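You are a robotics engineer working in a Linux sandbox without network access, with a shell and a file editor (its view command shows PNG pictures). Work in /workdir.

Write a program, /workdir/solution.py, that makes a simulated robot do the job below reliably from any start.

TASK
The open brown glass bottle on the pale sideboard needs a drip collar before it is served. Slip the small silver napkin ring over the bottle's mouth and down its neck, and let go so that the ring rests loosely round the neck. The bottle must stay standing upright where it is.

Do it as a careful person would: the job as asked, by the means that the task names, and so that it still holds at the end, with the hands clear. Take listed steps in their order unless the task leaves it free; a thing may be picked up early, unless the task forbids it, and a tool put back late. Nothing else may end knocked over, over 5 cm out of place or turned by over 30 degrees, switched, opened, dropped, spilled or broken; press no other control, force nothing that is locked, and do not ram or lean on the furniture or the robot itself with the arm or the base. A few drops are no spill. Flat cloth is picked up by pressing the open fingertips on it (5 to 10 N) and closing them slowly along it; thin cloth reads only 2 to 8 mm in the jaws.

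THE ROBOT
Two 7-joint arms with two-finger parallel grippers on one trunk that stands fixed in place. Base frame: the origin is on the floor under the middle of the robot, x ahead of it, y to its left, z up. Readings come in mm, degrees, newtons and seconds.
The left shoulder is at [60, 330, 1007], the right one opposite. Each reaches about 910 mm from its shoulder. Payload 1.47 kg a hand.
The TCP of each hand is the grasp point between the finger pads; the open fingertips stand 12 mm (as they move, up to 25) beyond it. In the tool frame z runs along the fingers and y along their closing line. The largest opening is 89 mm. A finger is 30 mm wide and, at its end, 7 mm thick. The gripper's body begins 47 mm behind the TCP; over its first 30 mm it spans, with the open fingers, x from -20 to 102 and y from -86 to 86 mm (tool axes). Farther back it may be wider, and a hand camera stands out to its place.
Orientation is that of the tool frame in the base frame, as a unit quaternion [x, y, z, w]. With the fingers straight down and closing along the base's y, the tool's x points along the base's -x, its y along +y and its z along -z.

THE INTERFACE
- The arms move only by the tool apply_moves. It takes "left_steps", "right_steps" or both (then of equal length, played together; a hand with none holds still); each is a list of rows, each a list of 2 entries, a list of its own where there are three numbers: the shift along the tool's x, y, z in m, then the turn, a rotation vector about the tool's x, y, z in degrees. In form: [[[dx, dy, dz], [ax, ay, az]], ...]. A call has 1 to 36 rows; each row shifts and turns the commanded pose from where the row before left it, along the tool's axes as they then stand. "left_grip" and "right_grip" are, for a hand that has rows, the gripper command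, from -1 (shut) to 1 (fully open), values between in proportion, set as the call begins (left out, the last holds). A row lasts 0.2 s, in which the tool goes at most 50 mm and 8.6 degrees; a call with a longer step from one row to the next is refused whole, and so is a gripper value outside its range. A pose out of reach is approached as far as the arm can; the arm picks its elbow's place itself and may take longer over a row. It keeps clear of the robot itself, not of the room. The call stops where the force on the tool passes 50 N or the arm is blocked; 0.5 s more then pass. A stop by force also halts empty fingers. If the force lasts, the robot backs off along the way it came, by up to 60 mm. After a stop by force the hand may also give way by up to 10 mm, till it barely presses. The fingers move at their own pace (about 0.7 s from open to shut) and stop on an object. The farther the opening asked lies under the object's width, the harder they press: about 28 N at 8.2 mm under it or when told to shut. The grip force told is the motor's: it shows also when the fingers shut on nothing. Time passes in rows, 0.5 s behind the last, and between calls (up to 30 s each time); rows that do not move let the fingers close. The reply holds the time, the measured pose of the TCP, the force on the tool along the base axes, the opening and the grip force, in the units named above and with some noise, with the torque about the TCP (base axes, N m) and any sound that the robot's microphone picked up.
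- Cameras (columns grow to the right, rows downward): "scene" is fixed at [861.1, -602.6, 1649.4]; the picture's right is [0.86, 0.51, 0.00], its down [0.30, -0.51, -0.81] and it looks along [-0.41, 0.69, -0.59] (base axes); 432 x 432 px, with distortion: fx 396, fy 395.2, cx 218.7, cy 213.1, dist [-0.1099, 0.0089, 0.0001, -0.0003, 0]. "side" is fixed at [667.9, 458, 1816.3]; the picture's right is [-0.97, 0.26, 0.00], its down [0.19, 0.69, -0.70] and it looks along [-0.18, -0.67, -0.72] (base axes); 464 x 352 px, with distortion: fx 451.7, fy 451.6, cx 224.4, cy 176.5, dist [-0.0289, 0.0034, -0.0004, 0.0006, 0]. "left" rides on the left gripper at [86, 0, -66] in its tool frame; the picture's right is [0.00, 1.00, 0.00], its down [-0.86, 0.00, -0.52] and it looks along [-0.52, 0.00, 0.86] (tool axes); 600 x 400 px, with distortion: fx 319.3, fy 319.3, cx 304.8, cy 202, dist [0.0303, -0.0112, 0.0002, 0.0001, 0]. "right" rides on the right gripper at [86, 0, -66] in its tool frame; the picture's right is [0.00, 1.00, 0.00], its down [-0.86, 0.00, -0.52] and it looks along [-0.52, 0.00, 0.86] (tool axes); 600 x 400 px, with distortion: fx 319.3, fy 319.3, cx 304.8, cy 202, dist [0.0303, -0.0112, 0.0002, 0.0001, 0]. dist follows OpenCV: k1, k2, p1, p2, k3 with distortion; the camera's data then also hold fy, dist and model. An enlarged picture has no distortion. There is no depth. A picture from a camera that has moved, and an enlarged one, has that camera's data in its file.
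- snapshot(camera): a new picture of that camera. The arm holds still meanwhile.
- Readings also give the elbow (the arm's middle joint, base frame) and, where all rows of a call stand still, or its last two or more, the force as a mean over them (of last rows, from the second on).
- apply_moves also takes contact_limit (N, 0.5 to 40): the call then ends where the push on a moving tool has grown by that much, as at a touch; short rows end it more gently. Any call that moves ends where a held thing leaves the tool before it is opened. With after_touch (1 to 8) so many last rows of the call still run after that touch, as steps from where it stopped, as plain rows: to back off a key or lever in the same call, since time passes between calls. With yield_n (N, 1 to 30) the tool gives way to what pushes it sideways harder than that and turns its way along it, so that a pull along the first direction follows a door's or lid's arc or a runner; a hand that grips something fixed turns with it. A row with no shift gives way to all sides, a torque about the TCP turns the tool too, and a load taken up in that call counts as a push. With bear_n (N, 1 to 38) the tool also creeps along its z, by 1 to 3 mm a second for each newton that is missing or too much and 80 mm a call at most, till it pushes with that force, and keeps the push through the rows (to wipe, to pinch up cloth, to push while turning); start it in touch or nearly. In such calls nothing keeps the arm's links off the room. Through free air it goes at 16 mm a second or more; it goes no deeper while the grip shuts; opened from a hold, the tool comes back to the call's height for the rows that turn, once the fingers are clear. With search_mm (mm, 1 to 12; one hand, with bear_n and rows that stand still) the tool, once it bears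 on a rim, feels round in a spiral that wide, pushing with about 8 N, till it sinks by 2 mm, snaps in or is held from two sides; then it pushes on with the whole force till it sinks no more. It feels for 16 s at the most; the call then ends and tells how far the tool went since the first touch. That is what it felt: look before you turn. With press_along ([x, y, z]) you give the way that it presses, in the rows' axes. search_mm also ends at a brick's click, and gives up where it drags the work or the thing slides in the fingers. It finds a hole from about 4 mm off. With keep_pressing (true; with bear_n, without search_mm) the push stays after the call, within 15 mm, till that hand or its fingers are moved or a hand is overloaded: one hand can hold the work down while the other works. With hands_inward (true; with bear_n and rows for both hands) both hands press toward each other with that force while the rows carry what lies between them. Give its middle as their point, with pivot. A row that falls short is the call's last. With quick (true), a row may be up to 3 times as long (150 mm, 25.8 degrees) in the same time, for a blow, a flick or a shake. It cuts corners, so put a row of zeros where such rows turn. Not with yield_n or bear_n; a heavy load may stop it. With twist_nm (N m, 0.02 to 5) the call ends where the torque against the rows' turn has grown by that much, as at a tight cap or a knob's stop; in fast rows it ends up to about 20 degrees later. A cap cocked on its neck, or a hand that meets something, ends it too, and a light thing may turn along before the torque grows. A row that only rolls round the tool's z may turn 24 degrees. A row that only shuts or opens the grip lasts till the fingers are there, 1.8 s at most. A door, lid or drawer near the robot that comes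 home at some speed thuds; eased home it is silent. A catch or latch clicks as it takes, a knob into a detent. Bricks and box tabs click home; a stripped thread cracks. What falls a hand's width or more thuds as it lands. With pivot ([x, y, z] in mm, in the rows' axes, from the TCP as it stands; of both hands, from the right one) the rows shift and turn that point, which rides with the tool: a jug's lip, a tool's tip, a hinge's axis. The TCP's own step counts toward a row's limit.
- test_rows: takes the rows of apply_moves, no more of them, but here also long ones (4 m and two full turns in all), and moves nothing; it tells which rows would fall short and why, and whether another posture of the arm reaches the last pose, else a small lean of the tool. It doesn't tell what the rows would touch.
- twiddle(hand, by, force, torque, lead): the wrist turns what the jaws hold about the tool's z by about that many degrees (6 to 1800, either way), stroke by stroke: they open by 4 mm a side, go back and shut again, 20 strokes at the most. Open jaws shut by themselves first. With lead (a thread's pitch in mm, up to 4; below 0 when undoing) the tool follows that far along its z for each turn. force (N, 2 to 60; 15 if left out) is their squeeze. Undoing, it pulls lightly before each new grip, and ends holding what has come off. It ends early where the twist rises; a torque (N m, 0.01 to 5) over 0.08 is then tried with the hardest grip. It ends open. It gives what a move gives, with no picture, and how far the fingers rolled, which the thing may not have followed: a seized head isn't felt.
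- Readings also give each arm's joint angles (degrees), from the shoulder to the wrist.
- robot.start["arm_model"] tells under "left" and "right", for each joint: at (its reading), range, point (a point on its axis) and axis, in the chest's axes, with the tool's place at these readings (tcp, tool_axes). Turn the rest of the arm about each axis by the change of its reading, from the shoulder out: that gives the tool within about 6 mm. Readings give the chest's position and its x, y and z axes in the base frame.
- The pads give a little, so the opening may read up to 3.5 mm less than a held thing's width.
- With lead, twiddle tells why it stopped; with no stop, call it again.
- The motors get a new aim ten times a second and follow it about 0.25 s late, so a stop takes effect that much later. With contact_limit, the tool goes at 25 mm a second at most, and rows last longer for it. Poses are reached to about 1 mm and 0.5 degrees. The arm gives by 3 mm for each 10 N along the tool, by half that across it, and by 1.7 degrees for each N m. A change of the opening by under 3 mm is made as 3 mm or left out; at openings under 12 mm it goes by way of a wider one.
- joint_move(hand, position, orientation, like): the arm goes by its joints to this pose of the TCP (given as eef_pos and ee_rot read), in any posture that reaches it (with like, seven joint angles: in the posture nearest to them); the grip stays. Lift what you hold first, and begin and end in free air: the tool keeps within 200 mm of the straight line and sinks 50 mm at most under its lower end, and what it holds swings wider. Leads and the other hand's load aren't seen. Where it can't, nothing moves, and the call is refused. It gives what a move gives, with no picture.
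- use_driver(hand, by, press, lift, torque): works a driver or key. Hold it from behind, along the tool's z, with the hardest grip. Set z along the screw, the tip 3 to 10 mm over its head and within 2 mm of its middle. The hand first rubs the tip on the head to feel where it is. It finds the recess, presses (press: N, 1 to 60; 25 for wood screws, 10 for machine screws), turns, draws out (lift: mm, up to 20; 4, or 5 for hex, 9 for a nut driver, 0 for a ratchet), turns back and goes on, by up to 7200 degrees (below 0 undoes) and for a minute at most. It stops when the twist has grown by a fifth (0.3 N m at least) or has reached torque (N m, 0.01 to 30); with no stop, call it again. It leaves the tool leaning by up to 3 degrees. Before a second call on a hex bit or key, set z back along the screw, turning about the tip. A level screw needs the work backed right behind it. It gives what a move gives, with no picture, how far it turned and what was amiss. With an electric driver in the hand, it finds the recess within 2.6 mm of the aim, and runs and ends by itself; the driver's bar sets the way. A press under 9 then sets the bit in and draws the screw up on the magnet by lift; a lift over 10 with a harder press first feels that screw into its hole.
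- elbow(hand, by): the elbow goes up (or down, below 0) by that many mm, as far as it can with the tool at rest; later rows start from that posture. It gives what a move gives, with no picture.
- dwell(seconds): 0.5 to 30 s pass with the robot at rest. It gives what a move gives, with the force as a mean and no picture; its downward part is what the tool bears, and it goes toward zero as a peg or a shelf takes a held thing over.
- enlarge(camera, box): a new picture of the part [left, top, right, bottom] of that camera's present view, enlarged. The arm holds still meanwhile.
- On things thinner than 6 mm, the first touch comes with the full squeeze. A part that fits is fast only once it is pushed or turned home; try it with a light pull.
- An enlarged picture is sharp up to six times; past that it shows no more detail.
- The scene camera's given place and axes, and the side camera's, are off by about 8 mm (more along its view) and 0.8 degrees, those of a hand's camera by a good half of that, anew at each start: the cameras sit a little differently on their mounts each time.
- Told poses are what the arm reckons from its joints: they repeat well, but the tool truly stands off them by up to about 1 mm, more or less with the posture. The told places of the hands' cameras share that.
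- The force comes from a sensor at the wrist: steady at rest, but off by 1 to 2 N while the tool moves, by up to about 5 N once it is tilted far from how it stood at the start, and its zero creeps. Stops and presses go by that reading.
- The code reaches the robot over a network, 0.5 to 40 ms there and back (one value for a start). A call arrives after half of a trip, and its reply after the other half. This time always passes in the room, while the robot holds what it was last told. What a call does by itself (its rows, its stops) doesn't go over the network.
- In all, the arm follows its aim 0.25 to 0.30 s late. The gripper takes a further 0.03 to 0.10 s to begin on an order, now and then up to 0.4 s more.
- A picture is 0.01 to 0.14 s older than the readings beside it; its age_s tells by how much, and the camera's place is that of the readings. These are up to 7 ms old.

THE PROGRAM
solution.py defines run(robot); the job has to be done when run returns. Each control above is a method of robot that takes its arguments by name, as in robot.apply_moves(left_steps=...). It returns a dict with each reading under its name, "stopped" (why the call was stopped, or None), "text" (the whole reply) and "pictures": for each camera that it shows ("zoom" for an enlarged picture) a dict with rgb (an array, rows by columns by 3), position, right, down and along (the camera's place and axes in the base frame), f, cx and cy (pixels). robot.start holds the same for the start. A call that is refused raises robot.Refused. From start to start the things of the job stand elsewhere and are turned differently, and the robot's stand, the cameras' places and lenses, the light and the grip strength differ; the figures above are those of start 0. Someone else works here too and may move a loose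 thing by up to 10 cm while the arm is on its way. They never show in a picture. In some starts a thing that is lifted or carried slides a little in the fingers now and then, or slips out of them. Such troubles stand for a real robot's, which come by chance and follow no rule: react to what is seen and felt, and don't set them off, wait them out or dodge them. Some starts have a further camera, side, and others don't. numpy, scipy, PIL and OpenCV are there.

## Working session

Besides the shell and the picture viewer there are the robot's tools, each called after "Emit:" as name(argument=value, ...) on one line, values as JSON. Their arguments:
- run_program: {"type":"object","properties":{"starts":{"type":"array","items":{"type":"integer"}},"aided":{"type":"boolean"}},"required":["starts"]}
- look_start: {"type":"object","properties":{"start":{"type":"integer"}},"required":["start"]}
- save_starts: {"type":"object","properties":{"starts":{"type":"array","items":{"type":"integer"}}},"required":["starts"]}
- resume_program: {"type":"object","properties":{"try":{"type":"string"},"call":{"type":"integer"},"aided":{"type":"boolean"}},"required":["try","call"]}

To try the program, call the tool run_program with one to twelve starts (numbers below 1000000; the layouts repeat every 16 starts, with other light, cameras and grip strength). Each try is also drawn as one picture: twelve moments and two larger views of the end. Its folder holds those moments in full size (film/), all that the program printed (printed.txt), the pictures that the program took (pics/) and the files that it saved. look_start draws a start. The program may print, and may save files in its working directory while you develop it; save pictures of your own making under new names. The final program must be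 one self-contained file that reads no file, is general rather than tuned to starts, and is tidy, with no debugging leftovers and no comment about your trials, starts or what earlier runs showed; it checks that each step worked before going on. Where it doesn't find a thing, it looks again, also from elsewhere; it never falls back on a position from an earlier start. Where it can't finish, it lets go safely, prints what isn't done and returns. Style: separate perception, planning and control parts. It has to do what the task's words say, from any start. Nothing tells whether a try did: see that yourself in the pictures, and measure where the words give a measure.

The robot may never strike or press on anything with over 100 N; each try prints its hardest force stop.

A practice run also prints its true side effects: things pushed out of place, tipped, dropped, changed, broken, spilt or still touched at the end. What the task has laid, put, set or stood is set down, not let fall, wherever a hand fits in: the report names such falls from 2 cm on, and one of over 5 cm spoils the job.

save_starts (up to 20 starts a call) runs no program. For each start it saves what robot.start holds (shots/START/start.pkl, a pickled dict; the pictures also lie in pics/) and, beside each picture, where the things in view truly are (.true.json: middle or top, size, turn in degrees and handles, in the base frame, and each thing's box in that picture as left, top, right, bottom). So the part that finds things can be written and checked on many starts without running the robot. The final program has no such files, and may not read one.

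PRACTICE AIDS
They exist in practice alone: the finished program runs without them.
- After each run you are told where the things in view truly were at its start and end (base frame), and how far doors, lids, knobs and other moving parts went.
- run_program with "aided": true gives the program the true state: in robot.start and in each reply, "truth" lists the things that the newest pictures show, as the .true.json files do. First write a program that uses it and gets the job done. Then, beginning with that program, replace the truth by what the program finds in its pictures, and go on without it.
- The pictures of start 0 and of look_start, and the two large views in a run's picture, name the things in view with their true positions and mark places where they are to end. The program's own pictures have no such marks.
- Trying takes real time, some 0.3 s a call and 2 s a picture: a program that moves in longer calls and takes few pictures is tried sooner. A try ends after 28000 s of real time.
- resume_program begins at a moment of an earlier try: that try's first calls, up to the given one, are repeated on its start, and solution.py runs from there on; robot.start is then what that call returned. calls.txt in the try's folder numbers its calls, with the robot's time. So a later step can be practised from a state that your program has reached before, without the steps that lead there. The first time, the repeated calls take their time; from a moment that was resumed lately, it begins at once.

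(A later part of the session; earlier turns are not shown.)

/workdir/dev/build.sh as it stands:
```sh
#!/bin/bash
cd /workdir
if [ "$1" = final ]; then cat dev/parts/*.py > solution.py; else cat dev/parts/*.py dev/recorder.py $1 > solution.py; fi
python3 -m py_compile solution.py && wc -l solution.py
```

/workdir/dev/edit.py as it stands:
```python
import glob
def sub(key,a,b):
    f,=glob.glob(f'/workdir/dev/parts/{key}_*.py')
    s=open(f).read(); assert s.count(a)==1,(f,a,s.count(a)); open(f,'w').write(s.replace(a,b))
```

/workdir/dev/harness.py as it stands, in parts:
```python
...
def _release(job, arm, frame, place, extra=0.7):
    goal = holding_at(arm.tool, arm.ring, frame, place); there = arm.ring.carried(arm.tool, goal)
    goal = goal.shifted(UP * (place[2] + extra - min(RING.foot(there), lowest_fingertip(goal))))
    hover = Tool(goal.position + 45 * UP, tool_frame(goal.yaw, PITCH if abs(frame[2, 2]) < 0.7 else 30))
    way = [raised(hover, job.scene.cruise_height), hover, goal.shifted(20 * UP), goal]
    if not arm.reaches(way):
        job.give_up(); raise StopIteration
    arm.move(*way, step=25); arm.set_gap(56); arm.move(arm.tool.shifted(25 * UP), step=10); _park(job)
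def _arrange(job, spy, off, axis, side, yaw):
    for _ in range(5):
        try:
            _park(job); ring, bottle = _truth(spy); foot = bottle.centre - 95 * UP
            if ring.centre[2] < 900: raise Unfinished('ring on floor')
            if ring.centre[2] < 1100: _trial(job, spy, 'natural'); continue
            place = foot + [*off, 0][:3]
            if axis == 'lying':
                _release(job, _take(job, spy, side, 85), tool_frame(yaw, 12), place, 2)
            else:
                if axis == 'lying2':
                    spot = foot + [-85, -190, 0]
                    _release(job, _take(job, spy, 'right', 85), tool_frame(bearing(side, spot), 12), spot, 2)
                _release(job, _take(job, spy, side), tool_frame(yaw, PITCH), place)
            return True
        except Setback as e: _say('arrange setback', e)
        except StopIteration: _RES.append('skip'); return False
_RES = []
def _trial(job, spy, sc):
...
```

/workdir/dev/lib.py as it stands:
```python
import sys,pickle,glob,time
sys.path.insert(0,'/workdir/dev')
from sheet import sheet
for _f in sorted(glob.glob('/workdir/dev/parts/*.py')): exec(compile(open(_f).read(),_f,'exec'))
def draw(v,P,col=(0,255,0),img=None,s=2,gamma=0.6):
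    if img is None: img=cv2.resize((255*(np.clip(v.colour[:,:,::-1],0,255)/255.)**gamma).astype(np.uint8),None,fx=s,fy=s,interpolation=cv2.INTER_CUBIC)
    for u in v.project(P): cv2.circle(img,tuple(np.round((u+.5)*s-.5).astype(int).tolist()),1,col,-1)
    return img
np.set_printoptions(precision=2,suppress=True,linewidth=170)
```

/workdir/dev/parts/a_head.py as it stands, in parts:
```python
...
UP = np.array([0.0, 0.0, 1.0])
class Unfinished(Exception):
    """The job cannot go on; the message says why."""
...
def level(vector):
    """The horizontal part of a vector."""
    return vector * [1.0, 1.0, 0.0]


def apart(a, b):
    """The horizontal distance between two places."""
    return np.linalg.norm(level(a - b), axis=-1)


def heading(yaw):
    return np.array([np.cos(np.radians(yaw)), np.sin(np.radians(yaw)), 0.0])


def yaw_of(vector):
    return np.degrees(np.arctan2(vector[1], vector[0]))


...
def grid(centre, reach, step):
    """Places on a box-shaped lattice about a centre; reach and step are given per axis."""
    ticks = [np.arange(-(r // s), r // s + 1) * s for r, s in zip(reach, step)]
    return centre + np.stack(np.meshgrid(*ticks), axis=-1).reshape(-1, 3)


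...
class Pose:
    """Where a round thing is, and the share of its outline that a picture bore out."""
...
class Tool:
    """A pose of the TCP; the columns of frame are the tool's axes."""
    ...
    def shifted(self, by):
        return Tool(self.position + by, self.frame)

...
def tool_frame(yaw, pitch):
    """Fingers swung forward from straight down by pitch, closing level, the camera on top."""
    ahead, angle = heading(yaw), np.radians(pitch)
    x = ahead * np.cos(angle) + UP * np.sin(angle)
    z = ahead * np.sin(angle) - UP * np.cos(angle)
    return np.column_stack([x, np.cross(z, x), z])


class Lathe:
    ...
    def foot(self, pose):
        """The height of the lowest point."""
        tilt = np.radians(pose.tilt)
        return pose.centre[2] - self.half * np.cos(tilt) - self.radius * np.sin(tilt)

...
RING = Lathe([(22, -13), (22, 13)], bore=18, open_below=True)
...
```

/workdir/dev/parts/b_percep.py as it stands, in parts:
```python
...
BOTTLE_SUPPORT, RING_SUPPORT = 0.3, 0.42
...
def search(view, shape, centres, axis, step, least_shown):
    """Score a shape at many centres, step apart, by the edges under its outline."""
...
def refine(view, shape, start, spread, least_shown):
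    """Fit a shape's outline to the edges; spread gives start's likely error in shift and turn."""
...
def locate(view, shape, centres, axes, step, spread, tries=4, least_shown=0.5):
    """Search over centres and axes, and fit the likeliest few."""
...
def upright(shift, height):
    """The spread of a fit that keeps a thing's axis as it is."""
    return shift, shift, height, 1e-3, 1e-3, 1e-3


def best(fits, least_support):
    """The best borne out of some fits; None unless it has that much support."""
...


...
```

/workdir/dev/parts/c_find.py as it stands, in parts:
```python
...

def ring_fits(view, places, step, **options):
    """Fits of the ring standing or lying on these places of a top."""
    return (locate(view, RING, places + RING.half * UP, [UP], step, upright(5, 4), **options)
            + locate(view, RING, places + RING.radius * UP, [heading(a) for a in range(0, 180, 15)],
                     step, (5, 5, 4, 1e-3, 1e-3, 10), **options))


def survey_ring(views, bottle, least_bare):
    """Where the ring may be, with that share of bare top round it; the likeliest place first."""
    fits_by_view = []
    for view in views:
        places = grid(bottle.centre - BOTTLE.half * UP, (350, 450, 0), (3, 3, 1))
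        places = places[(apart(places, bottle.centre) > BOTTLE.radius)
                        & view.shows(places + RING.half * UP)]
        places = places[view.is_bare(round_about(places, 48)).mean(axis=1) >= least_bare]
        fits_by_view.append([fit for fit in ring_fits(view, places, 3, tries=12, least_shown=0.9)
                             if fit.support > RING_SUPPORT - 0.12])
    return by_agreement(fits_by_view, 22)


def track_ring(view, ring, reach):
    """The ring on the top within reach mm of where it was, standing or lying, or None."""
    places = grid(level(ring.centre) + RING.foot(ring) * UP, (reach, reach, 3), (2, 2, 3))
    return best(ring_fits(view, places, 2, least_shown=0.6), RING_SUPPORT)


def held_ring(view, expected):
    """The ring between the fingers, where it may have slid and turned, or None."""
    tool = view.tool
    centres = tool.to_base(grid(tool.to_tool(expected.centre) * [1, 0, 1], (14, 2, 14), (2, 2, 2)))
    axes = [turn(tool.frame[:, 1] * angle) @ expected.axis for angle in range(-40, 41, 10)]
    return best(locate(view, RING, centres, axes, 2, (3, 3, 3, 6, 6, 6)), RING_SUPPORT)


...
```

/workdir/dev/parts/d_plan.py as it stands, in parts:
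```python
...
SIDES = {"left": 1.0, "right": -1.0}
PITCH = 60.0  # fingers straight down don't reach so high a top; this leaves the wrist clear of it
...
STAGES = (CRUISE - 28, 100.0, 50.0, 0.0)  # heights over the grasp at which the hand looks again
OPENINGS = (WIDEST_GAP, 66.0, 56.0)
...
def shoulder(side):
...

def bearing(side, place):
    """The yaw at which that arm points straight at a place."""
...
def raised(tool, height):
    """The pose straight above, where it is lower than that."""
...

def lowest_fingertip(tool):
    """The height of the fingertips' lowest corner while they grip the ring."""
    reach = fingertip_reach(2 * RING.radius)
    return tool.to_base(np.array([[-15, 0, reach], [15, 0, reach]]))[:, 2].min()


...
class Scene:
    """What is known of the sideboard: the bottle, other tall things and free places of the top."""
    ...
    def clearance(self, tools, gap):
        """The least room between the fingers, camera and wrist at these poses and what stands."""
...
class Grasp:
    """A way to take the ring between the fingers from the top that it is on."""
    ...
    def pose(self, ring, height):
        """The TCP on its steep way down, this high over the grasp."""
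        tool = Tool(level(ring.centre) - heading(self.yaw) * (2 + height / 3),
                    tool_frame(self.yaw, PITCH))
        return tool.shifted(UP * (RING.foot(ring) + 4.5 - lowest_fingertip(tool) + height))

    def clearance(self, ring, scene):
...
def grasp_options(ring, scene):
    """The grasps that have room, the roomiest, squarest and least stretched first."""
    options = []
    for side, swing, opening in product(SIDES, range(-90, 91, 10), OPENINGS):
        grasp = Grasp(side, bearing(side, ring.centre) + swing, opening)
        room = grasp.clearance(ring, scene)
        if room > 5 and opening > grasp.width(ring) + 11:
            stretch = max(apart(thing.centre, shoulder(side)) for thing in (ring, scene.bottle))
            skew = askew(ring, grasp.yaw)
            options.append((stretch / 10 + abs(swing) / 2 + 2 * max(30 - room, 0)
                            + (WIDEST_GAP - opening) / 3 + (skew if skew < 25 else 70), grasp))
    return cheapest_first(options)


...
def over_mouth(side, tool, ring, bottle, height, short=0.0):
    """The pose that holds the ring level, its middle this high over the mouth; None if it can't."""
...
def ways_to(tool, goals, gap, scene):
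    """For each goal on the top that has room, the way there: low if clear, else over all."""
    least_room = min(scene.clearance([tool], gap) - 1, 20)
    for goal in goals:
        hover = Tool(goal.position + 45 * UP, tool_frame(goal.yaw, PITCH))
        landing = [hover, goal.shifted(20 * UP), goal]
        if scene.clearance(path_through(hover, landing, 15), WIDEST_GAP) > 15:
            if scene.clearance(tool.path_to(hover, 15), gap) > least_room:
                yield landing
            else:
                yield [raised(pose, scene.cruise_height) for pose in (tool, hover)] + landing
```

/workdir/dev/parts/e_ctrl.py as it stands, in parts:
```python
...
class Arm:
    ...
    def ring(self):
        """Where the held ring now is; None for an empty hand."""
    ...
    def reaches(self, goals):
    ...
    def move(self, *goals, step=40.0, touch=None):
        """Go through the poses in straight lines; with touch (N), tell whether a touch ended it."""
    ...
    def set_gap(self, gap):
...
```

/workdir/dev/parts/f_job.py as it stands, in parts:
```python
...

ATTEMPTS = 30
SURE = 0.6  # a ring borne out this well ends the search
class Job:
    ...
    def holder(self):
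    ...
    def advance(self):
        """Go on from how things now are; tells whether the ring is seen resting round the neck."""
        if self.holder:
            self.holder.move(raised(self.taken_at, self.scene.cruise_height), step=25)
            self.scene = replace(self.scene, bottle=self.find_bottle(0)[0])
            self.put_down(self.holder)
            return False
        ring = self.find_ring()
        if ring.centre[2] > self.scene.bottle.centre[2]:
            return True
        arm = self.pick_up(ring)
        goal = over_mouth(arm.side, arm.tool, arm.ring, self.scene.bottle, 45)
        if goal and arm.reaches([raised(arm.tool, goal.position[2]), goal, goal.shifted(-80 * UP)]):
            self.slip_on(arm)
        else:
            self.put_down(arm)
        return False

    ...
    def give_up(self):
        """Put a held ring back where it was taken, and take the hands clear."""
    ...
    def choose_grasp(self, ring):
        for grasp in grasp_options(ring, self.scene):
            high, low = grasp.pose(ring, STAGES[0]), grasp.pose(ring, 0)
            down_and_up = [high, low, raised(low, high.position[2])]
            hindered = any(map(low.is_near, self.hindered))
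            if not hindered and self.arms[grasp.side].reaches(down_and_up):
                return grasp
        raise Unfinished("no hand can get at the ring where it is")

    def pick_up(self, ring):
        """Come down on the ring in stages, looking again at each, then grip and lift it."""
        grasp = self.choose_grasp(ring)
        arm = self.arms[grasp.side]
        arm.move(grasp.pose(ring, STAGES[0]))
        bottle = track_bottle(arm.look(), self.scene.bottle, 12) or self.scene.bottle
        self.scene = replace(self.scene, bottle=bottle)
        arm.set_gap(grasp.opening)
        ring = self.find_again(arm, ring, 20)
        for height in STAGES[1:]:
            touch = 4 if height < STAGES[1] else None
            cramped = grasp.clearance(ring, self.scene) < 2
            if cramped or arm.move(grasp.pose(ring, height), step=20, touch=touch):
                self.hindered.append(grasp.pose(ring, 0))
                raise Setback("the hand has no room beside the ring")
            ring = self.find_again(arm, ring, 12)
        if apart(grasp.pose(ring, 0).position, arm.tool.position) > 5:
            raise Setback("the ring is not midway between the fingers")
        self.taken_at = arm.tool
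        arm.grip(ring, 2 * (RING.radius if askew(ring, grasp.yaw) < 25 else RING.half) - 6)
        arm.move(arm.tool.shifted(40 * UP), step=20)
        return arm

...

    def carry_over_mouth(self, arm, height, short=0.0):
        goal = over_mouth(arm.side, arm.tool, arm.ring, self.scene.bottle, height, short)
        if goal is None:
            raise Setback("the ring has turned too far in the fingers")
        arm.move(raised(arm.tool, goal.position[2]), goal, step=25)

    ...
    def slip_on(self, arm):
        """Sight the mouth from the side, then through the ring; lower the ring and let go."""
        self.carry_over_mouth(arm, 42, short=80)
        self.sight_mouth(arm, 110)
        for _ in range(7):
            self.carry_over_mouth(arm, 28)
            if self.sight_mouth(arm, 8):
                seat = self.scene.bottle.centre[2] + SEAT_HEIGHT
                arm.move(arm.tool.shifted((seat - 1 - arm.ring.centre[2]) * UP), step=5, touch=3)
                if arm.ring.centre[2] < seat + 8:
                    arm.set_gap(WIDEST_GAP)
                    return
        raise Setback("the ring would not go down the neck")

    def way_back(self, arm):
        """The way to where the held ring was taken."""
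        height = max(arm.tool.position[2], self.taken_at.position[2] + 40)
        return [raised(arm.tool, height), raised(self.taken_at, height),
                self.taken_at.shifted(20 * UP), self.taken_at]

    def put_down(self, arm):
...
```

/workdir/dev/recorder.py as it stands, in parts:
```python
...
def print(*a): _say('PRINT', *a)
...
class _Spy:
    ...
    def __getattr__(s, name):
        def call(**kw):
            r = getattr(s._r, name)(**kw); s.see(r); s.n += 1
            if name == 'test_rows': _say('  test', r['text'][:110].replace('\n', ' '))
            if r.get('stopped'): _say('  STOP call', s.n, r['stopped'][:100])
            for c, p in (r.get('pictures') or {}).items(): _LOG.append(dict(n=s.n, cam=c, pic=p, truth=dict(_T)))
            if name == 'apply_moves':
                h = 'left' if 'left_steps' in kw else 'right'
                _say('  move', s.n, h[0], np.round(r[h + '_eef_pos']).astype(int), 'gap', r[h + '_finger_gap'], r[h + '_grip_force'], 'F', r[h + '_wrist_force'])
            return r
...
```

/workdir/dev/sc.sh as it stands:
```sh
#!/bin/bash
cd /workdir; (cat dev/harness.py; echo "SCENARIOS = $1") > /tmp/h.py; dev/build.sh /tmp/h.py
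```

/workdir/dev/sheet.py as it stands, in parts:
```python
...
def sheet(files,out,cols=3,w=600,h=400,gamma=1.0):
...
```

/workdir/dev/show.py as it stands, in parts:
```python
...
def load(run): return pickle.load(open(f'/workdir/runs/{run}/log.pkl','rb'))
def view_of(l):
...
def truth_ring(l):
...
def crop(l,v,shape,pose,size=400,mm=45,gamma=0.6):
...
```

```bash
cd /workdir; ls runs/013_start0/pics | grep -E "^(079|080|085|091|096|107|109|111|134|136)_.*png" | tr '\n' ' '; mkdir -p keep/013_start0; for n in 080 085 091 096 107 109 111 134 136; do cp runs/013_start0/pics/${n}_* keep/013_start0/ 2>/dev/null; done; rm -rf runs/013_start0/pics
cat > /tmp/v.py <<'E'
exec(open('/workdir/dev/show.py').read().split("if __name__")[0])
L=load('013_start9'); ims=[]
for n in (20,23,24,39,47,48,49):
    l=L[n]; v=view_of(l); r=truth_ring(l)
    f=best(locate(v,RING,grid(r.centre,(8,8,4),(2,2,2)),[r.axis],2,(3,3,3,.01,.01,4)),-1); ims.append(crop(l,v,RING,f,size=300,mm=40))
for n in (85,96,107,109,111):
    ims.append(cv2.resize(cv2.imread(f'/workdir/keep/013_start0/{n:03d}_zoom.png')[:,102:498],(300,300)))
sheet(ims,'/tmp/s.png',4,300,300)
E
python3 /tmp/v.py
```

```text
085_left.png 091_zoom.png 111_right.png 134_left.png 136_zoom.png [ WARN:0@1.260] global loadsave.cpp:275 findDecoder imread_('/workdir/keep/013_start0/085_zoom.png'): can't open/read file: check file path/integrity
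Traceback (most recent call last):
  File "/tmp/v.py", line 7, in <module>
    ims.append(cv2.resize(cv2.imread(f'/workdir/keep/013_start0/{n:03d}_zoom.png')[:,102:498],(300,300)))
                          ~~~~~~~~~~~~~~~~~~~~~~~~~~~~~~~~~~~~~~~~~~~~~~~~~~~~~~~~^^^^^^^^^^^
TypeError: 'NoneType' object is not subscriptable
```

View /tmp/s.png

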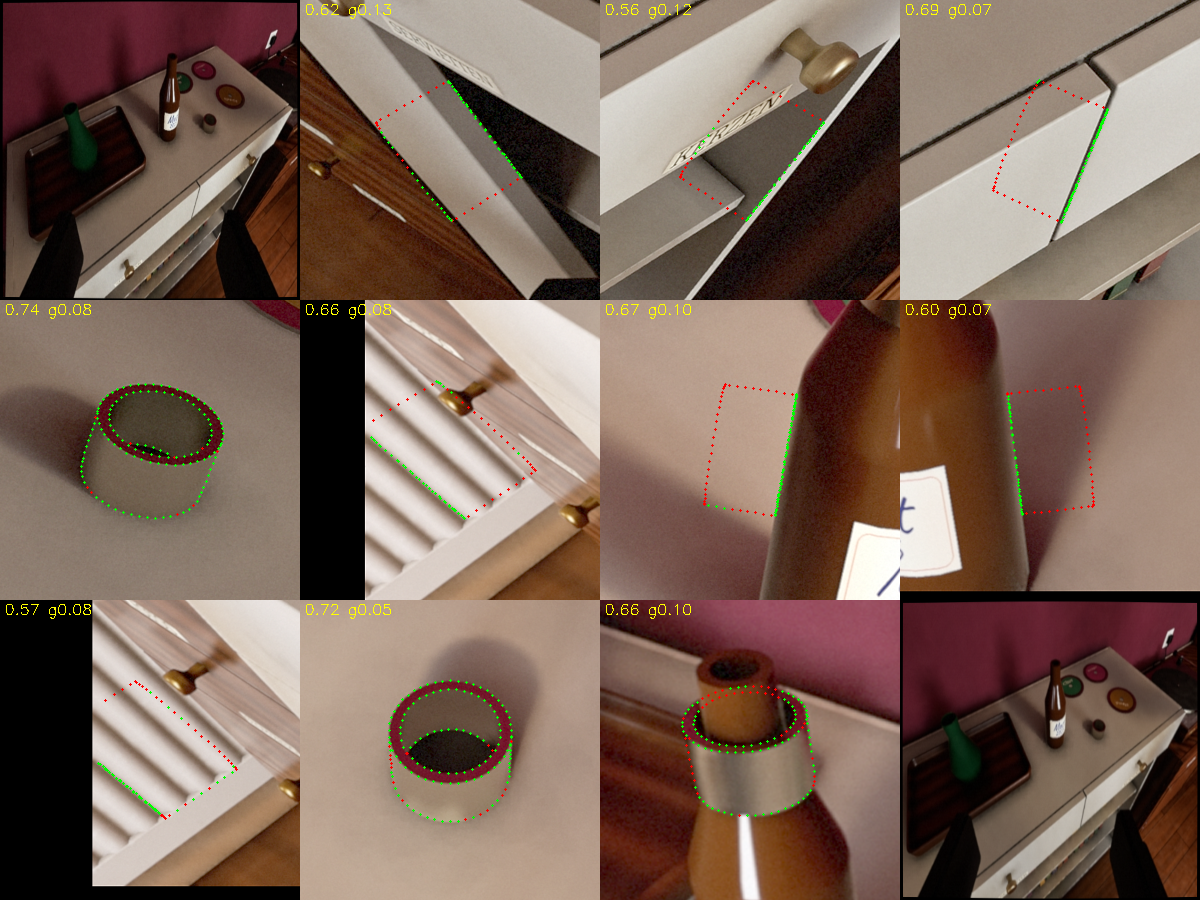

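```bash
cd /workdir; sed -i 's/(85,96,107,109,111)/(91,136)/' /tmp/v.py; python3 /tmp/v.py && echo ok
```

```text
ok
```

View /tmp/s.png

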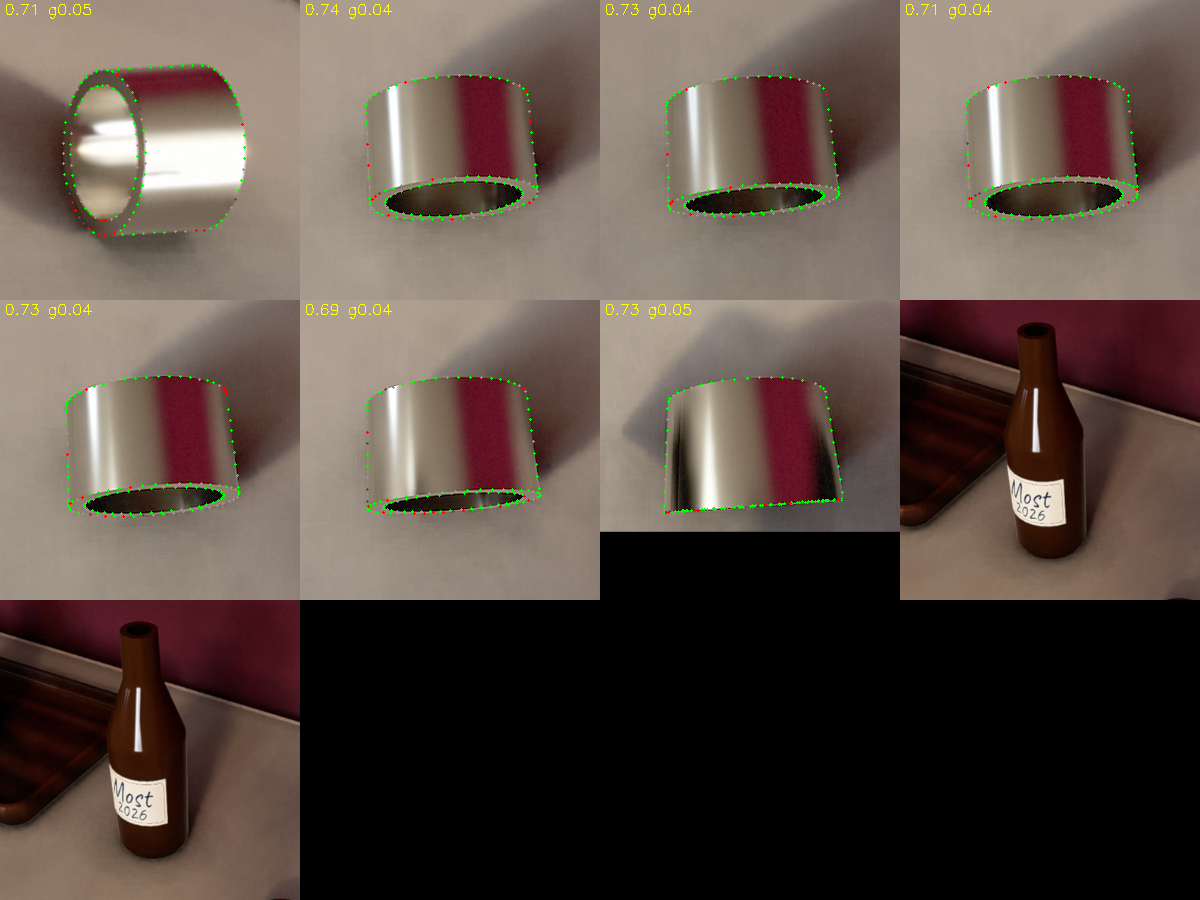

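```bash
cd /workdir; python3 - <<'E'
exec(open('/workdir/dev/edit.py').read())
sub('c','''def ring_fits(view, places, step, **options):
    """Fits of the ring standing or lying on these places of a top."""
    return (locate(view, RING, places + RING.half * UP, [UP], step, upright(5, 4), **options)
            + locate(view, RING, places + RING.radius * UP, [heading(a) for a in range(0, 180, 15)],
                     step, (5, 5, 4, 1e-3, 1e-3, 10), **options))
''','''def ring_fits(view, places, step, yaw_step, **options):
    """Fits of the ring standing or lying on these places of a top."""
    level_axes = [heading(yaw) for yaw in range(0, 180, yaw_step)]
    return (locate(view, RING, places + RING.half * UP, [UP], step, upright(5, 4), **options)
            + locate(view, RING, places + RING.radius * UP, level_axes, step,
                     (5, 5, 4, 1e-3, 1e-3, 10), **options))
''')
sub('c','''        fits_by_view.append([fit for fit in ring_fits(view, places, 3, tries=12, least_shown=0.9)
                             if fit.support > RING_SUPPORT - 0.12])
''','''        fits = ring_fits(view, places, 3, 15, tries=12, least_shown=0.9)
        fits_by_view.append([fit for fit in fits if fit.support > RING_SUPPORT - 0.12])
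''')
sub('c','ring_fits(view, places, 2, least_shown=0.6)','ring_fits(view, places, 2, 4, tries=6, least_shown=0.6)')
sub('c','range(-40, 41, 10)','range(-40, 41, 5)')
E
cat > /tmp/t.py <<'E'
exec(open('/workdir/dev/show.py').read().split("if __name__")[0])
L=load('013_start9'); rng=np.random.default_rng(0)
for n in (20,23,24,32,39,47,48,49):
    l=L[n]; v=view_of(l); r=truth_ring(l); o=[]; t=time.time()
    for k in range(4):
        f=track_ring(v,Pose(r.centre+rng.uniform(-5,5,3)*[1,1,.5],r.axis),12); o.append(f'{f.support:.2f}/{yaw_of(f.axis):.0f}/{apart(f.centre,r.centre):.1f}' if f else 'None')
    print(n,*o,f'{(time.time()-t)/4:.1f}s')
for name,b,r in (('seen',[671.2,23.5,1112.4],[742.5,-21.6,1033.9]),('true',[670,32,1115.],[740,-20,1033.])):
    sc=Scene(Pose(np.array(b),UP),np.zeros((0,3)),None); ring=Pose(np.array(r),UP)
    for side in SIDES: print(name,side,[(s,*[round(Grasp(side,bearing(side,ring.centre)+s,o).clearance(ring,sc)) for o in OPENINGS]) for s in range(-10,91,20)] if side=='right' else '')
E
python3 /tmp/t.py
```

```text
20 0.71/64/8.4 0.72/64/8.3 0.71/64/8.3 0.71/64/8.3 0.3s
23 0.74/65/1.1 0.73/65/1.1 0.74/65/1.1 0.73/65/1.1 0.3s
24 0.73/65/0.9 0.73/65/0.9 0.73/65/0.9 0.73/65/0.9 0.3s
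32 0.71/65/1.1 0.71/65/1.1 0.71/65/1.1 0.71/65/1.1 0.4s
39 0.71/65/1.2 0.71/65/1.2 0.71/65/1.2 0.72/65/1.2 0.3s
47 0.74/65/0.9 0.73/65/0.9 0.73/65/0.9 0.72/65/0.8 0.3s
48 0.71/65/0.9 0.69/65/0.9 0.71/65/0.9 0.68/65/0.9 0.3s
49 0.72/65/0.7 0.73/65/0.7 0.64/65/0.7 0.50/151/6.9 0.3s
seen left 
seen right [(-10, -31, -31, -31), (10, -23, -30, -25), (30, -18, -20, -17), (50, -2, 5, 4), (70, 6, 7, 9), (90, 16, 16, 15)]
true left 
true right [(-10, -28, -28, -30), (10, -28, -24, -19), (30, -12, -14, -11), (50, 1, 9, 11), (70, 11, 11, 12), (90, 20, 20, 20)]
```

```bash
cd /workdir; python3 - <<'E'
exec(open('/workdir/dev/edit.py').read())
sub('c','''    return best(ring_fits(view, places, 2, 4, tries=6, least_shown=0.6), RING_SUPPORT)
''','''    unmoved = refine(view, RING, ring, upright(5, 4), least_shown=0.6)
    return best([unmoved, *ring_fits(view, places, 2, 4, tries=6, least_shown=0.6)], RING_SUPPORT)
''')
E
cat > dev/slips.py <<'E'
import glob,re,numpy as np,sys
n=0
for d in sorted(glob.glob('/workdir/runs/0*')):
    if d[14:17]<(sys.argv[1] if sys.argv[1:] else '006'): continue
    try: L=open(d+'/out.txt').read().split('\n')
    except OSError: continue
    n+=1; vec=lambda s:np.array(s.split(),float); b=None; grip=None
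    for i,l in enumerate(L):
        m=re.search(r'survey_bottle \[(.*?)\].*?err \[(.*?)\]',l)
        if m and b is None: b=vec(m[1])-vec(m[2])
        if 'held thing left' in l and b is not None:
            p=vec(re.search(r'\[(.*?)\]',L[i+1])[1]); g=next((vec(re.search(r'\[(.*?)\]',x)[1]) for x in L[i::-1] if re.search(r'move .* 10[45]\d\] gap 4',x)),None); r=None
            for x in L[i+1:]:
                m=re.search(r'track_ring pic\d+ \[(.*?)\].*?err \[(.*?)\] truetilt (\d+)',x)
                if m: r=vec(m[1])-vec(m[2]); t=m[3]; break
            print(d[14:],'grip',None if g is None else (g-b)[:2].round(),'slip at',(p-b+[0,0,95]).round(),'->',None if r is None else ((r-b)[:2].round(),t))
print(n,'runs')
E
python3 dev/slips.py
```

```text
009_start25 grip [ -62. -141.] slip at [ -61. -142.  144.] -> (array([ -30., -129.]), '0')
009_start34 grip [ -62. -140.] slip at [ -62. -140.   68.] -> (array([ -57., -148.]), '0')
009_start34 grip [ -60. -148.] slip at [ -61. -149.  232.] -> (array([  29., -205.]), '0')
30 runs
```

```bash
cd /workdir; grep -l -i "slip" runs/00[3-8]*/out.txt | wc -l; grep -h -i -B2 "slipped" runs/008*/out.txt | cut -c1-130 | head -24; grep -h -m1 "survey_bottle" runs/008_start25/out.txt | cut -c1-120
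```

```text
13
  34.2   STOP call 23 stopped in row 4 (right hand): the held thing left the tool; the commanded pose is now the measured 
  34.2   move 23 r [ 608 -111 1088] gap 29.6 0.0 F [-0.3, 0.0, -0.2]
  34.2 PRINT Starting afresh: the ring slipped out of the fingers.
--
  36.4   STOP call 25 stopped in row 5 (right hand): the held thing left the tool; the commanded pose is now the measured 
  36.4   move 25 r [ 608 -160 1190] gap 32.0 0.0 F [0.0, -0.1, 0.2]
  36.4 PRINT Starting afresh: the ring slipped out of the fingers.
--
 133.6   STOP call 101 stopped in row 4 (right hand): the held thing left the tool; the commanded pose is now the measured 
 133.6   move 101 r [ 646 -200 1088] gap 32.4 0.2 F [0.1, -1.6, -1.8]
 133.6 PRINT Starting afresh: the ring slipped out of the fingers.
  14.6 survey_bottle pic1 [ 674.3   29.5 1110.7] tilt 0 sup 0.70 err [ 4.3 -0.5 -4.3] truetilt 0
```

```bash
cd /workdir; sed -i "s/survey_bottle \\\\\[/survey_bottle (?:pic\\\\d+ )?\\\\[/" dev/slips.py; python3 dev/slips.py; grep -h -i "slip" runs/00[3-7]*/out.txt | cut -c1-150 | head
```

```text
008_start25 grip [ -62. -141.] slip at [ -62. -141.   68.] -> (array([-26., -83.]), '127')
008_start27 grip [ -62. -140.] slip at [ -62. -140.  170.] -> (array([ -56., -173.]), '180')
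008_start30 grip [ -24. -180.] slip at [ -24. -180.   68.] -> (array([ -24., -177.]), '180')
008_start30 grip [ -27. -180.] slip at [ -26. -179.  193.] -> (array([ -2., -72.]), '90')
009_start25 grip [ -62. -141.] slip at [ -61. -142.  144.] -> (array([ -30., -129.]), '0')
009_start34 grip [ -62. -140.] slip at [ -62. -140.   68.] -> (array([ -57., -148.]), '0')
009_start34 grip [ -60. -148.] slip at [ -61. -149.  232.] -> (array([  29., -205.]), '0')
30 runs
  33.9 >> slip_on
  34.3 >> slip_on
```

```bash
cd /workdir; cat > /tmp/t.py <<'E'
exec(open('/workdir/dev/lib.py').read())
s=pickle.load(open(sorted(glob.glob('/workdir/shots/*/start.pkl'))[0],'rb'))
m=s['arm_model']['right']
print(m.keys() if isinstance(m,dict) else type(m))
for k,v in m.items():
    if isinstance(v,list) and isinstance(v[0],dict):
        for j in v: print(j)
    else: print(k,v)
E
python3 /tmp/t.py
```

```text
dict_keys(['at', 'range', 'point', 'axis', 'slides', 'tcp', 'tool_axes'])
at [52.31, -16.58, -9.46, 66.65, -3.47, 129.52, -138.91]
range [[-175.0, 175.0], [-116.0, 118.0], [-175.0, 175.0], [-3.0, 181.0], [-175.0, 175.0], [-95.0, 178.0], [-175.0, 175.0]]
point [[60.0, -330.0, 0.0], [60.0, -330.0, 0.0], [8.9, -396.2, 280.8], [46.1, -362.2, 295.6], [210.9, -225.1, 573.8], [210.9, -225.1, 573.8], [268.4, -175.1, 476.9]]
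axis [[0.0, 0.0, 1.0], [-0.7913, 0.6114, 0.0], [-0.1745, -0.2258, 0.9584], [-0.6842, 0.7278, 0.0469], [0.581, 0.5051, 0.6383], [-0.6563, 0.7545, 0.0004], [0.0016, 0.0019, -1.0]]
slides [False, False, False, False, False, False, False]
tcp [268.6, -174.8, 327.1]
tool_axes [[-1.0, 0.0013, -0.0016], [0.0013, 1.0, 0.0019], [0.0016, 0.0019, -1.0]]
```

```bash
cd /workdir; cat > dev/cover.py <<'E'
exec(open('/workdir/dev/lib.py').read())
def stretch(side,t):
    v=t.position-247*t.frame[:,2]-shoulder(side); a=v@t.frame[:,2]; p=np.linalg.norm(v-a*t.frame[:,2]); return np.hypot(p-76,a)
def ok(side,ts): return all(stretch(side,t)<645 for t in ts)
def pick(ring,sc):
    for g in grasp_options(ring,sc):
        hi,lo=g.pose(ring,STAGES[0]),g.pose(ring,0)
        if ok(g.side,[hi,lo,raised(lo,hi.position[2])]): return g
if __name__=='__main__':
  for b in ([670,-20],[770,-20],[770,130]):
    b=np.array([*b,1115.]); sc=Scene(Pose(b,UP),np.zeros((0,3)),None); print('bottle',b[:2],'rows: dx +80..-100; cols: dy -160..+100')
    for dx in range(80,-101,-20):
        row=''
        for dy in range(-160,101,20):
            if np.hypot(dx,dy)<55: row+=' o'; continue
            g=pick(Pose(b+[dx,dy,-82],UP),sc); row+=' '+(g.side[0] if g else '.')
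        print(f'{dx:4d}',row)
  print('stand-up: least stretch at x, pitch 10/15/20')
  for x in (620,660,700,740):
    for y in (-200,-60): p=np.array([x,y,1050.]); print(x,y,[round(stretch('right',Tool(p,tool_frame(bearing('right',p),a)))) for a in (10,15,20)],end='; ')
E
time python3 dev/cover.py
```

```text
bottle [670. -20.] rows: dx +80..-100; cols: dy -160..+100
  80  r r r r r . . . . . . l l l
  60  r r r r r r . . . . . l l l
  40  r r r r r . . o o o . . l l
  20  r r r r r . o o o o o . l l
   0  r r r r r r o o o o o l l l
 -20  r r r r r r o o o o o l l l
 -40  r r r r r r r o o o l l l l
 -60  r r r r r r r r l l l l l l
 -80  r r r r r r r r l l l l l l
-100  r r r r r r r r r l l r r r
bottle [770. -20.] rows: dx +80..-100; cols: dy -160..+100
  80  r r r . . . . . . . . . . .
  60  r r r r . . . . . . . . . l
  40  r r r r . . . o o o . . . l
  20  r r r r r . o o o o o . l l
   0  r r r r r . o o o o o . l l
 -20  r r r r r r o o o o o l l l
 -40  r r r r r r r o o o l l l l
 -60  r r r r r r r r r l l l l l
 -80  r r r r r r r r r l l l l l
-100  r r r r r r r r r r l r r r
bottle [770. 130.] rows: dx +80..-100; cols: dy -160..+100
  80  . . . . . . . . . . . . l l
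  60  . . . . . . . . . . . . . l
  40  r . . . . . . o o o . . . l
  20  r r r r . . o o o o o . l l
   0  r r r r r . o o o o o . l l
 -20  l r r r r . o o o o o l l l
 -40  l l r r r r r o o o l l l l
 -60  l l l l r r r l l l l l l l
 -80  l l l l l r r l l l l l l l
-100  l l l l l l l l l l l l l l
stand-up: least stretch at x, pitch 10/15/20
620 -200 [532, 510, 487]; 620 -60 [573, 551, 528]; 660 -200 [566, 544, 521]; 660 -60 [605, 583, 560]; 700 -200 [601, 578, 556]; 700 -60 [638, 616, 594]; 740 -200 [636, 614, 591]; 740 -60 [672, 649, 627]; 
real	0m36.104s
user	0m36.176s
sys	0m0.043s
```

```bash
cd /workdir; python3 - <<'E'
exec(open('/workdir/dev/edit.py').read())
sub('d','''def lowest_fingertip(tool):''','''def drawn_back(tool, height):
    """The pose at that height on the steep way by which the hand comes down and goes up."""
    rise = max(height - tool.position[2], 0.0)
    return tool.shifted(rise * (UP - heading(tool.yaw) / 3))


def lowest_fingertip(tool):''')
sub('d','''        tool = Tool(level(ring.centre) - heading(self.yaw) * (2 + height / 3),
                    tool_frame(self.yaw, PITCH))
        return tool.shifted(UP * (RING.foot(ring) + 4.5 - lowest_fingertip(tool) + height))
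''','''        tool = Tool(level(ring.centre) - 2 * heading(self.yaw), tool_frame(self.yaw, PITCH))
        tool = tool.shifted(UP * (RING.foot(ring) + 4.5 - lowest_fingertip(tool)))
        return drawn_back(tool, tool.position[2] + height)
''')
sub('d','if room > 5 and','if room > 0 and')
sub('d','[raised(pose, scene.cruise_height) for pose in (tool, hover)] + landing','[drawn_back(pose, scene.cruise_height) for pose in (tool, hover)] + landing')
sub('f','ATTEMPTS = 30','ATTEMPTS = 16')
sub('f','self.holder.move(raised(self.taken_at,','self.holder.move(drawn_back(self.taken_at,')
sub('f','''        goal = over_mouth(arm.side, arm.tool, arm.ring, self.scene.bottle, 45)
        if goal and arm.reaches([raised(arm.tool, goal.position[2]), goal, goal.shifted(-80 * UP)]):
''','''        lifted = drawn_back(arm.tool, self.scene.cruise_height)
        goal = over_mouth(arm.side, arm.tool, arm.ring, self.scene.bottle, 45)
        if goal and arm.reaches([lifted, goal, goal.shifted(-80 * UP)]):
''')
sub('f','''            down_and_up = [high, low, raised(low, high.position[2])]
            hindered = any(map(low.is_near, self.hindered))
            if not hindered and self.arms[grasp.side].reaches(down_and_up):
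''','''            hindered = any(map(low.is_near, self.hindered))
            if not hindered and self.arms[grasp.side].reaches([high, low]):
''')
sub('f','self.scene) < 2\n','self.scene) < -4\n')
sub('f','arm.move(arm.tool.shifted(40 * UP), step=20)','arm.move(drawn_back(arm.tool, arm.tool.position[2] + 40), step=20)')
sub('f','''    def carry_over_mouth(self, arm, height, short=0.0):
''','''    def carry_over_mouth(self, arm, rise, height, short=0.0):
        """Rise, straight or drawing back, and bring the held ring level over the mouth."""
''')
sub('f','arm.move(raised(arm.tool, goal.position[2]), goal, step=25)','arm.move(rise(arm.tool, goal.position[2]), goal, step=25)')
sub('f','self.carry_over_mouth(arm, 42, short=80)','self.carry_over_mouth(arm, drawn_back, 42, short=80)')
sub('f','self.carry_over_mouth(arm, 28)','self.carry_over_mouth(arm, raised, 28)')
sub('f','''        return [raised(arm.tool, height), raised(self.taken_at, height),
                self.taken_at.shifted(20 * UP), self.taken_at]
''','''        return [raised(arm.tool, height), drawn_back(self.taken_at, height),
                drawn_back(self.taken_at, self.taken_at.position[2] + 20), self.taken_at]
''')
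s=open('dev/recorder.py').read()
s=s.replace("        def call(**kw):\n","        def call(**kw):\n            if s.n > 750: raise RuntimeError('call limit')\n")
open('dev/recorder.py','w').write(s)
s=open('dev/cover.py').read().replace("[hi,lo,raised(lo,hi.position[2])]","[hi,lo]"); open('dev/cover.py','w').write(s)
E
dev/sc.sh "[((-70,-160),'lying','right',20), ((-70,-160),'lying','right',75), ((-70,-140),'lying','left',-65), ((-10,-75),'lying2','right',55), ((30,-100),'up','right',25)]"
```

```text
1171 solution.py
```

Emit:
run_program(starts=[0,9], aided=true)

```text
start 0: the program ran to its end; ended at 198 s after 153 calls; force stops 0; side effects: napkin ring tipped; napkin ring is still touched; picture: runs/014_start0/film.png
truly, at the start (base frame, mm): napkin ring middle [710.0, -160.0, 1033.0], turned -90.0 degrees; uncapped cider bottle middle [770.0, -20.0, 1115.0], turned -90.0 degrees
truly, at the end (base frame, mm): napkin ring middle [754.0, -26.0, 1264.0], turned -50.0 degrees; uncapped cider bottle middle [770.0, -20.0, 1115.0], turned -90.0 degrees; music disc middle [920.0, -190.0, 1021.0], turned -90.0 degrees; bud vase middle [820.0, 250.0, 1096.0], turned -90.0 degrees; serving tray middle [820.0, 250.0, 1032.0], turned -90.0 degrees; music disc middle [760.0, -330.0, 1021.0], turned 47.0 degrees; white sideboard candle drawer middle [737.0, -265.0, 934.0], slid to 0.0 (shut 0.0, open 296.0); white sideboard napkin drawer middle [737.0, 225.0, 934.0], slid to 0.0 (shut 0.0, open 296.0); music disc middle [920.0, -330.0, 1021.0], turned -90.0 degrees
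truly, parts that move: white sideboard candle drawer slides from 0 (shut) to 296 (open) mm: 0 at the start, 0 to 0 on the way, 0 at the end; white sideboard napkin drawer slides from 0 (shut) to 296 (open) mm: 0 at the start, 0 to 0 on the way, 0 at the end
[ -60. -140.] S: done [-1.  0. 64.] b0 46s sb0
[ -62. -156.] L20: done [-2.  0. 63.] b0 91s sb0
skip
EXC

start 9: the program ran to its end; ended at 446 s after 423 calls; force stops 0; side effects: napkin ring was dropped, not set down; picture: runs/014_start9/film.png
truly, at the start (base frame, mm): napkin ring middle [610.0, -110.0, 1033.0], turned -90.0 degrees; uncapped cider bottle middle [670.0, 30.0, 1115.0], turned -90.0 degrees
truly, at the end (base frame, mm): napkin ring middle [736.0, 60.0, 1033.0], turned 12.0 degrees; uncapped cider bottle middle [670.0, 30.0, 1115.0], turned -90.0 degrees; music disc middle [660.0, -280.0, 1021.0], turned 47.0 degrees; bud vase middle [720.0, 300.0, 1096.0], turned -90.0 degrees; serving tray middle [720.0, 300.0, 1032.0], turned -90.0 degrees; white sideboard napkin drawer middle [637.0, 275.0, 934.0], slid to 0.0 (shut 0.0, open 296.0); white sideboard candle drawer middle [637.0, -215.0, 934.0], slid to 0.0 (shut 0.0, open 296.0)
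truly, parts that move: white sideboard napkin drawer slides from 0 (shut) to 296 (open) mm: 0 at the start, 0 to 0 on the way, 0 at the end; white sideboard candle drawer slides from 0 (shut) to 296 (open) mm: 0 at the start, 0 to 0 on the way, 0 at the end
[ -60. -140.] S: done [ 0.  0. 63.] b0 45s sb0
[ -64. -156.] L15: done [-1.  0. 64.] b0 85s sb0
[ -67. -150.] L74: done [ 0. -1. 64.] b0 86s sb0
skip
[66. 30.] S: GAVE UP no hand can get at the ring where it is [ 66.  30. -82.] b0 2s sb0
[66. 30.] S: GAVE UP no hand can get at the ring where it is [ 66.  30. -82.] b0 2s sb0
[66. 30.] S: GAVE UP no hand can get at the ring where it is [ 66.  30. -82.] b0 2s sb0
[66. 30.] S: GAVE UP no hand can get at the ring where it is [ 66.  30. -82.] b0 2s sb0
[66. 30.] S: GAVE UP no hand can get at the ring where it is [ 66.  30. -82.] b0 2s sb0
[66. 30.] S: GAVE UP no hand can get at the ring where it is [ 66.  30. -82.] b0 2s sb0
[66. 30.] S: GAVE UP no hand can get at the ring where it is [ 66.  30. -82.] b0 2s sb0
[66. 30.] S: GAVE UP no hand can get at the ring where it is [ 66.  30. -82.] b0 2s sb0
[66. 30.] S: GAVE UP no hand can get at the ring where it is [ 66.  30. -82.] b0 2s sb0
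[66. 30.] S: GAVE UP no hand can get at the ring where it is [ 66.  30. -82.] b0 2s sb0
```

```bash
cd /workdir; awk '/#### arrange/{n++} n==2' runs/014_start0/out.txt | cut -c1-150 | grep -v "^    "; echo; awk '/#### arrange/{n++} n>=3' runs/014_start9/out.txt | sed '/#### START/q' | cut -c1-150 | grep -v "1320\]\|1321\]\|1319\]"
```

```text
 177.8 #### arrange ((-70, -160), 'lying', 'right', 75)
 177.8 >> withdraw
 183.1   move 114 l [ 420  269 1320] gap 88.7 0.1 F [5.5, 2.4, 2.1]
 184.1   move 115 r [ 420 -270 1320] gap 88.7 0.0 F [-0.3, 0.1, 0.0]
 188.0   move 116 r [ 765  -20 1261] gap 88.7 0.1 F [-0.1, 0.5, -0.3]
 189.6   move 117 r [ 767  -22 1182] gap 88.7 0.0 F [-0.3, 0.5, 0.3]
 190.9   move 118 r [ 767  -22 1183] gap 40.3 18.0 F [0.0, 0.3, 0.0]
 193.0   move 119 r [ 767  -22 1268] gap 40.3 17.8 F [-0.2, 0.3, -0.3]
 193.0   test right hand would fall short: row 1, 2 (row 1: the arm is stretched; short by 38.0 mm and 16.0 degrees; another
 193.0 >> give_up
 193.0 >> withdraw
 195.5   move 121 r [ 760  -25 1211] gap 40.3 14.8 F [-2.4, -0.5, 8.1]
 195.5 >> withdraw
 197.3   move 122 r [ 761  -24 1259] gap 40.3 14.0 F [-0.3, 0.4, -0.2]
 198.2   move 123 r [ 761  -24 1268] gap 40.3 14.7 F [-0.3, 0.2, -0.1]

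 284.8 #### arrange ((-70, -140), 'lying', 'left', -65)
 284.8 >> withdraw
 293.5   move 192 l [ 670   31 1263] gap 88.5 0.1 F [-0.3, 0.8, 0.3]
 295.3   move 193 l [ 668   30 1182] gap 88.5 0.0 F [0.2, 0.6, 0.5]
 296.6   move 194 l [ 668   30 1183] gap 42.0 17.7 F [0.5, 1.9, 1.3]
 298.6   move 195 l [ 667   29 1268] gap 42.0 17.4 F [0.0, 0.3, -0.2]
 298.6   test left hand would fall short: row 1, 2 (row 1: the arm is stretched; short by 19.0 mm and 8.0 degrees; another p
 298.6 >> give_up
 298.6 >> withdraw
 301.1   move 197 l [ 663   34 1208] gap 40.5 16.0 F [-1.2, 1.8, 8.1]
 302.1   STOP call 198 stopped in row 2 (left hand): the force on the tool changed by as much as was asked; the commanded p
 302.1   move 198 l [ 663   34 1207] gap 40.5 15.7 F [0.2, 1.6, 0.8]
 303.0   move 199 l [ 661   33 1207] gap 55.5 0.1 F [-0.1, 0.5, -0.1]
 303.0 >> withdraw
 305.4   move 200 l [ 662   34 1268] gap 55.5 0.0 F [0.1, 0.6, 0.3]
 305.4 #### arrange ((-10, -75), 'lying2', 'right', 55)
 305.4 >> withdraw
 310.0 #### START natural [66. 30.] S
```

```bash
cd /workdir; python3 - <<'E'
s=open('dev/harness.py').read()
s=s.replace("way = [raised(hover, job.scene.cruise_height), hover, goal.shifted(20 * UP), goal]","top = Tool(level(hover.position) + UP * job.scene.cruise_height - 30 * heading(bearing(arm.side, place)), tool_frame(bearing(arm.side, place), PITCH))\n    way = [top, top.shifted(-90 * UP), hover, goal.shifted(20 * UP), goal] if apart(place, job.scene.bottle.centre) > 140 else [drawn_back(hover, job.scene.cruise_height), hover, goal.shifted(20 * UP), goal]")
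s=s.replace("        job.give_up(); raise StopIteration","        arm.move(job.taken_at, step=10); arm.set_gap(89); raise StopIteration")
s=s.replace("if ring.centre[2] < 1100: _trial(job, spy, 'natural'); continue","if ring.centre[2] < 1100:\n                if _RES and 'GAVE' in _RES[-1]: raise Unfinished('stuck')\n                _trial(job, spy, 'natural'); continue")
open('dev/harness.py','w').write(s)
E
dev/sc.sh "[((-70,-160),'lying','right',72), ((-70,-160),'lying','right',95), ((-70,-130),'lying','left',-62), ((-10,-75),'lying2','right',50), ((30,-100),'up','right',25)]"
```

```text
1174 solution.py
```

Emit:
run_program(starts=[0,9], aided=true)

```text
start 0: the program ran to its end; ended at 651 s after 529 calls; force stops 0; side effects: none; picture: runs/015_start0/film.png
truly, at the start (base frame, mm): napkin ring middle [710.0, -160.0, 1033.0], turned -90.0 degrees; uncapped cider bottle middle [770.0, -20.0, 1115.0], turned -90.0 degrees
truly, at the end (base frame, mm): napkin ring middle [768.0, -19.0, 1178.0], turned -120.0 degrees; uncapped cider bottle middle [770.0, -20.0, 1115.0], turned -90.0 degrees
truly, parts that move: white sideboard candle drawer slides from 0 (shut) to 296 (open) mm: 0 at the start, 0 to 0 on the way, 0 at the end; white sideboard napkin drawer slides from 0 (shut) to 296 (open) mm: 0 at the start, 0 to 0 on the way, 0 at the end
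[ -60. -140.] S: done [-2.  0. 63.] b0 43s sb0
skip
[ -73. -147.] L95: done [-1.  0. 64.] b0 85s sb0
[ -71. -149.] L95: done [-1.  1. 63.] b0 84s sb0
[ -72. -148.] L96: done [-1.  0. 63.] b0 84s sb0
skip
[-10. -73.] L50: done [-2.  1. 63.] b0 85s sb0
[ 29. -99.] S: done [-2.  1. 63.] b0 44s sb0

start 9: the program ran to its end; ended at 587 s after 470 calls; force stops 0; side effects: none; picture: runs/015_start9/film.png
truly, at the start (base frame, mm): napkin ring middle [610.0, -110.0, 1033.0], turned -90.0 degrees; uncapped cider bottle middle [670.0, 30.0, 1115.0], turned -90.0 degrees
truly, at the end (base frame, mm): napkin ring middle [670.0, 29.0, 1179.0], turned -38.0 degrees; uncapped cider bottle middle [670.0, 30.0, 1115.0], turned -90.0 degrees; music disc middle [660.0, -280.0, 1021.0], turned 47.0 degrees; bud vase middle [720.0, 300.0, 1096.0], turned -90.0 degrees; serving tray middle [720.0, 300.0, 1032.0], turned -90.0 degrees; white sideboard napkin drawer middle [637.0, 275.0, 934.0], slid to 0.0 (shut 0.0, open 296.0); white sideboard candle drawer middle [637.0, -215.0, 934.0], slid to 0.0 (shut 0.0, open 296.0)
truly, parts that move: white sideboard napkin drawer slides from 0 (shut) to 296 (open) mm: 0 at the start, 0 to 0 on the way, 0 at the end; white sideboard candle drawer slides from 0 (shut) to 296 (open) mm: 0 at the start, 0 to 0 on the way, 0 at the end
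[ -60. -140.] S: done [-1.  0. 63.] b0 43s sb0
[ -69. -148.] L71: done [ 0. -1. 64.] b0 82s sb0
[ -73. -150.] L96: done [ 0.  0. 63.] b0 83s sb0
[ -62. -137.] L-61: done [ 0.  0. 64.] b0 81s sb0
[-10. -76.] L50: done [ 0.  0. 64.] b0 79s sb0
[  29. -100.] S: done [ 0. -1. 64.] b0 43s sb0
```

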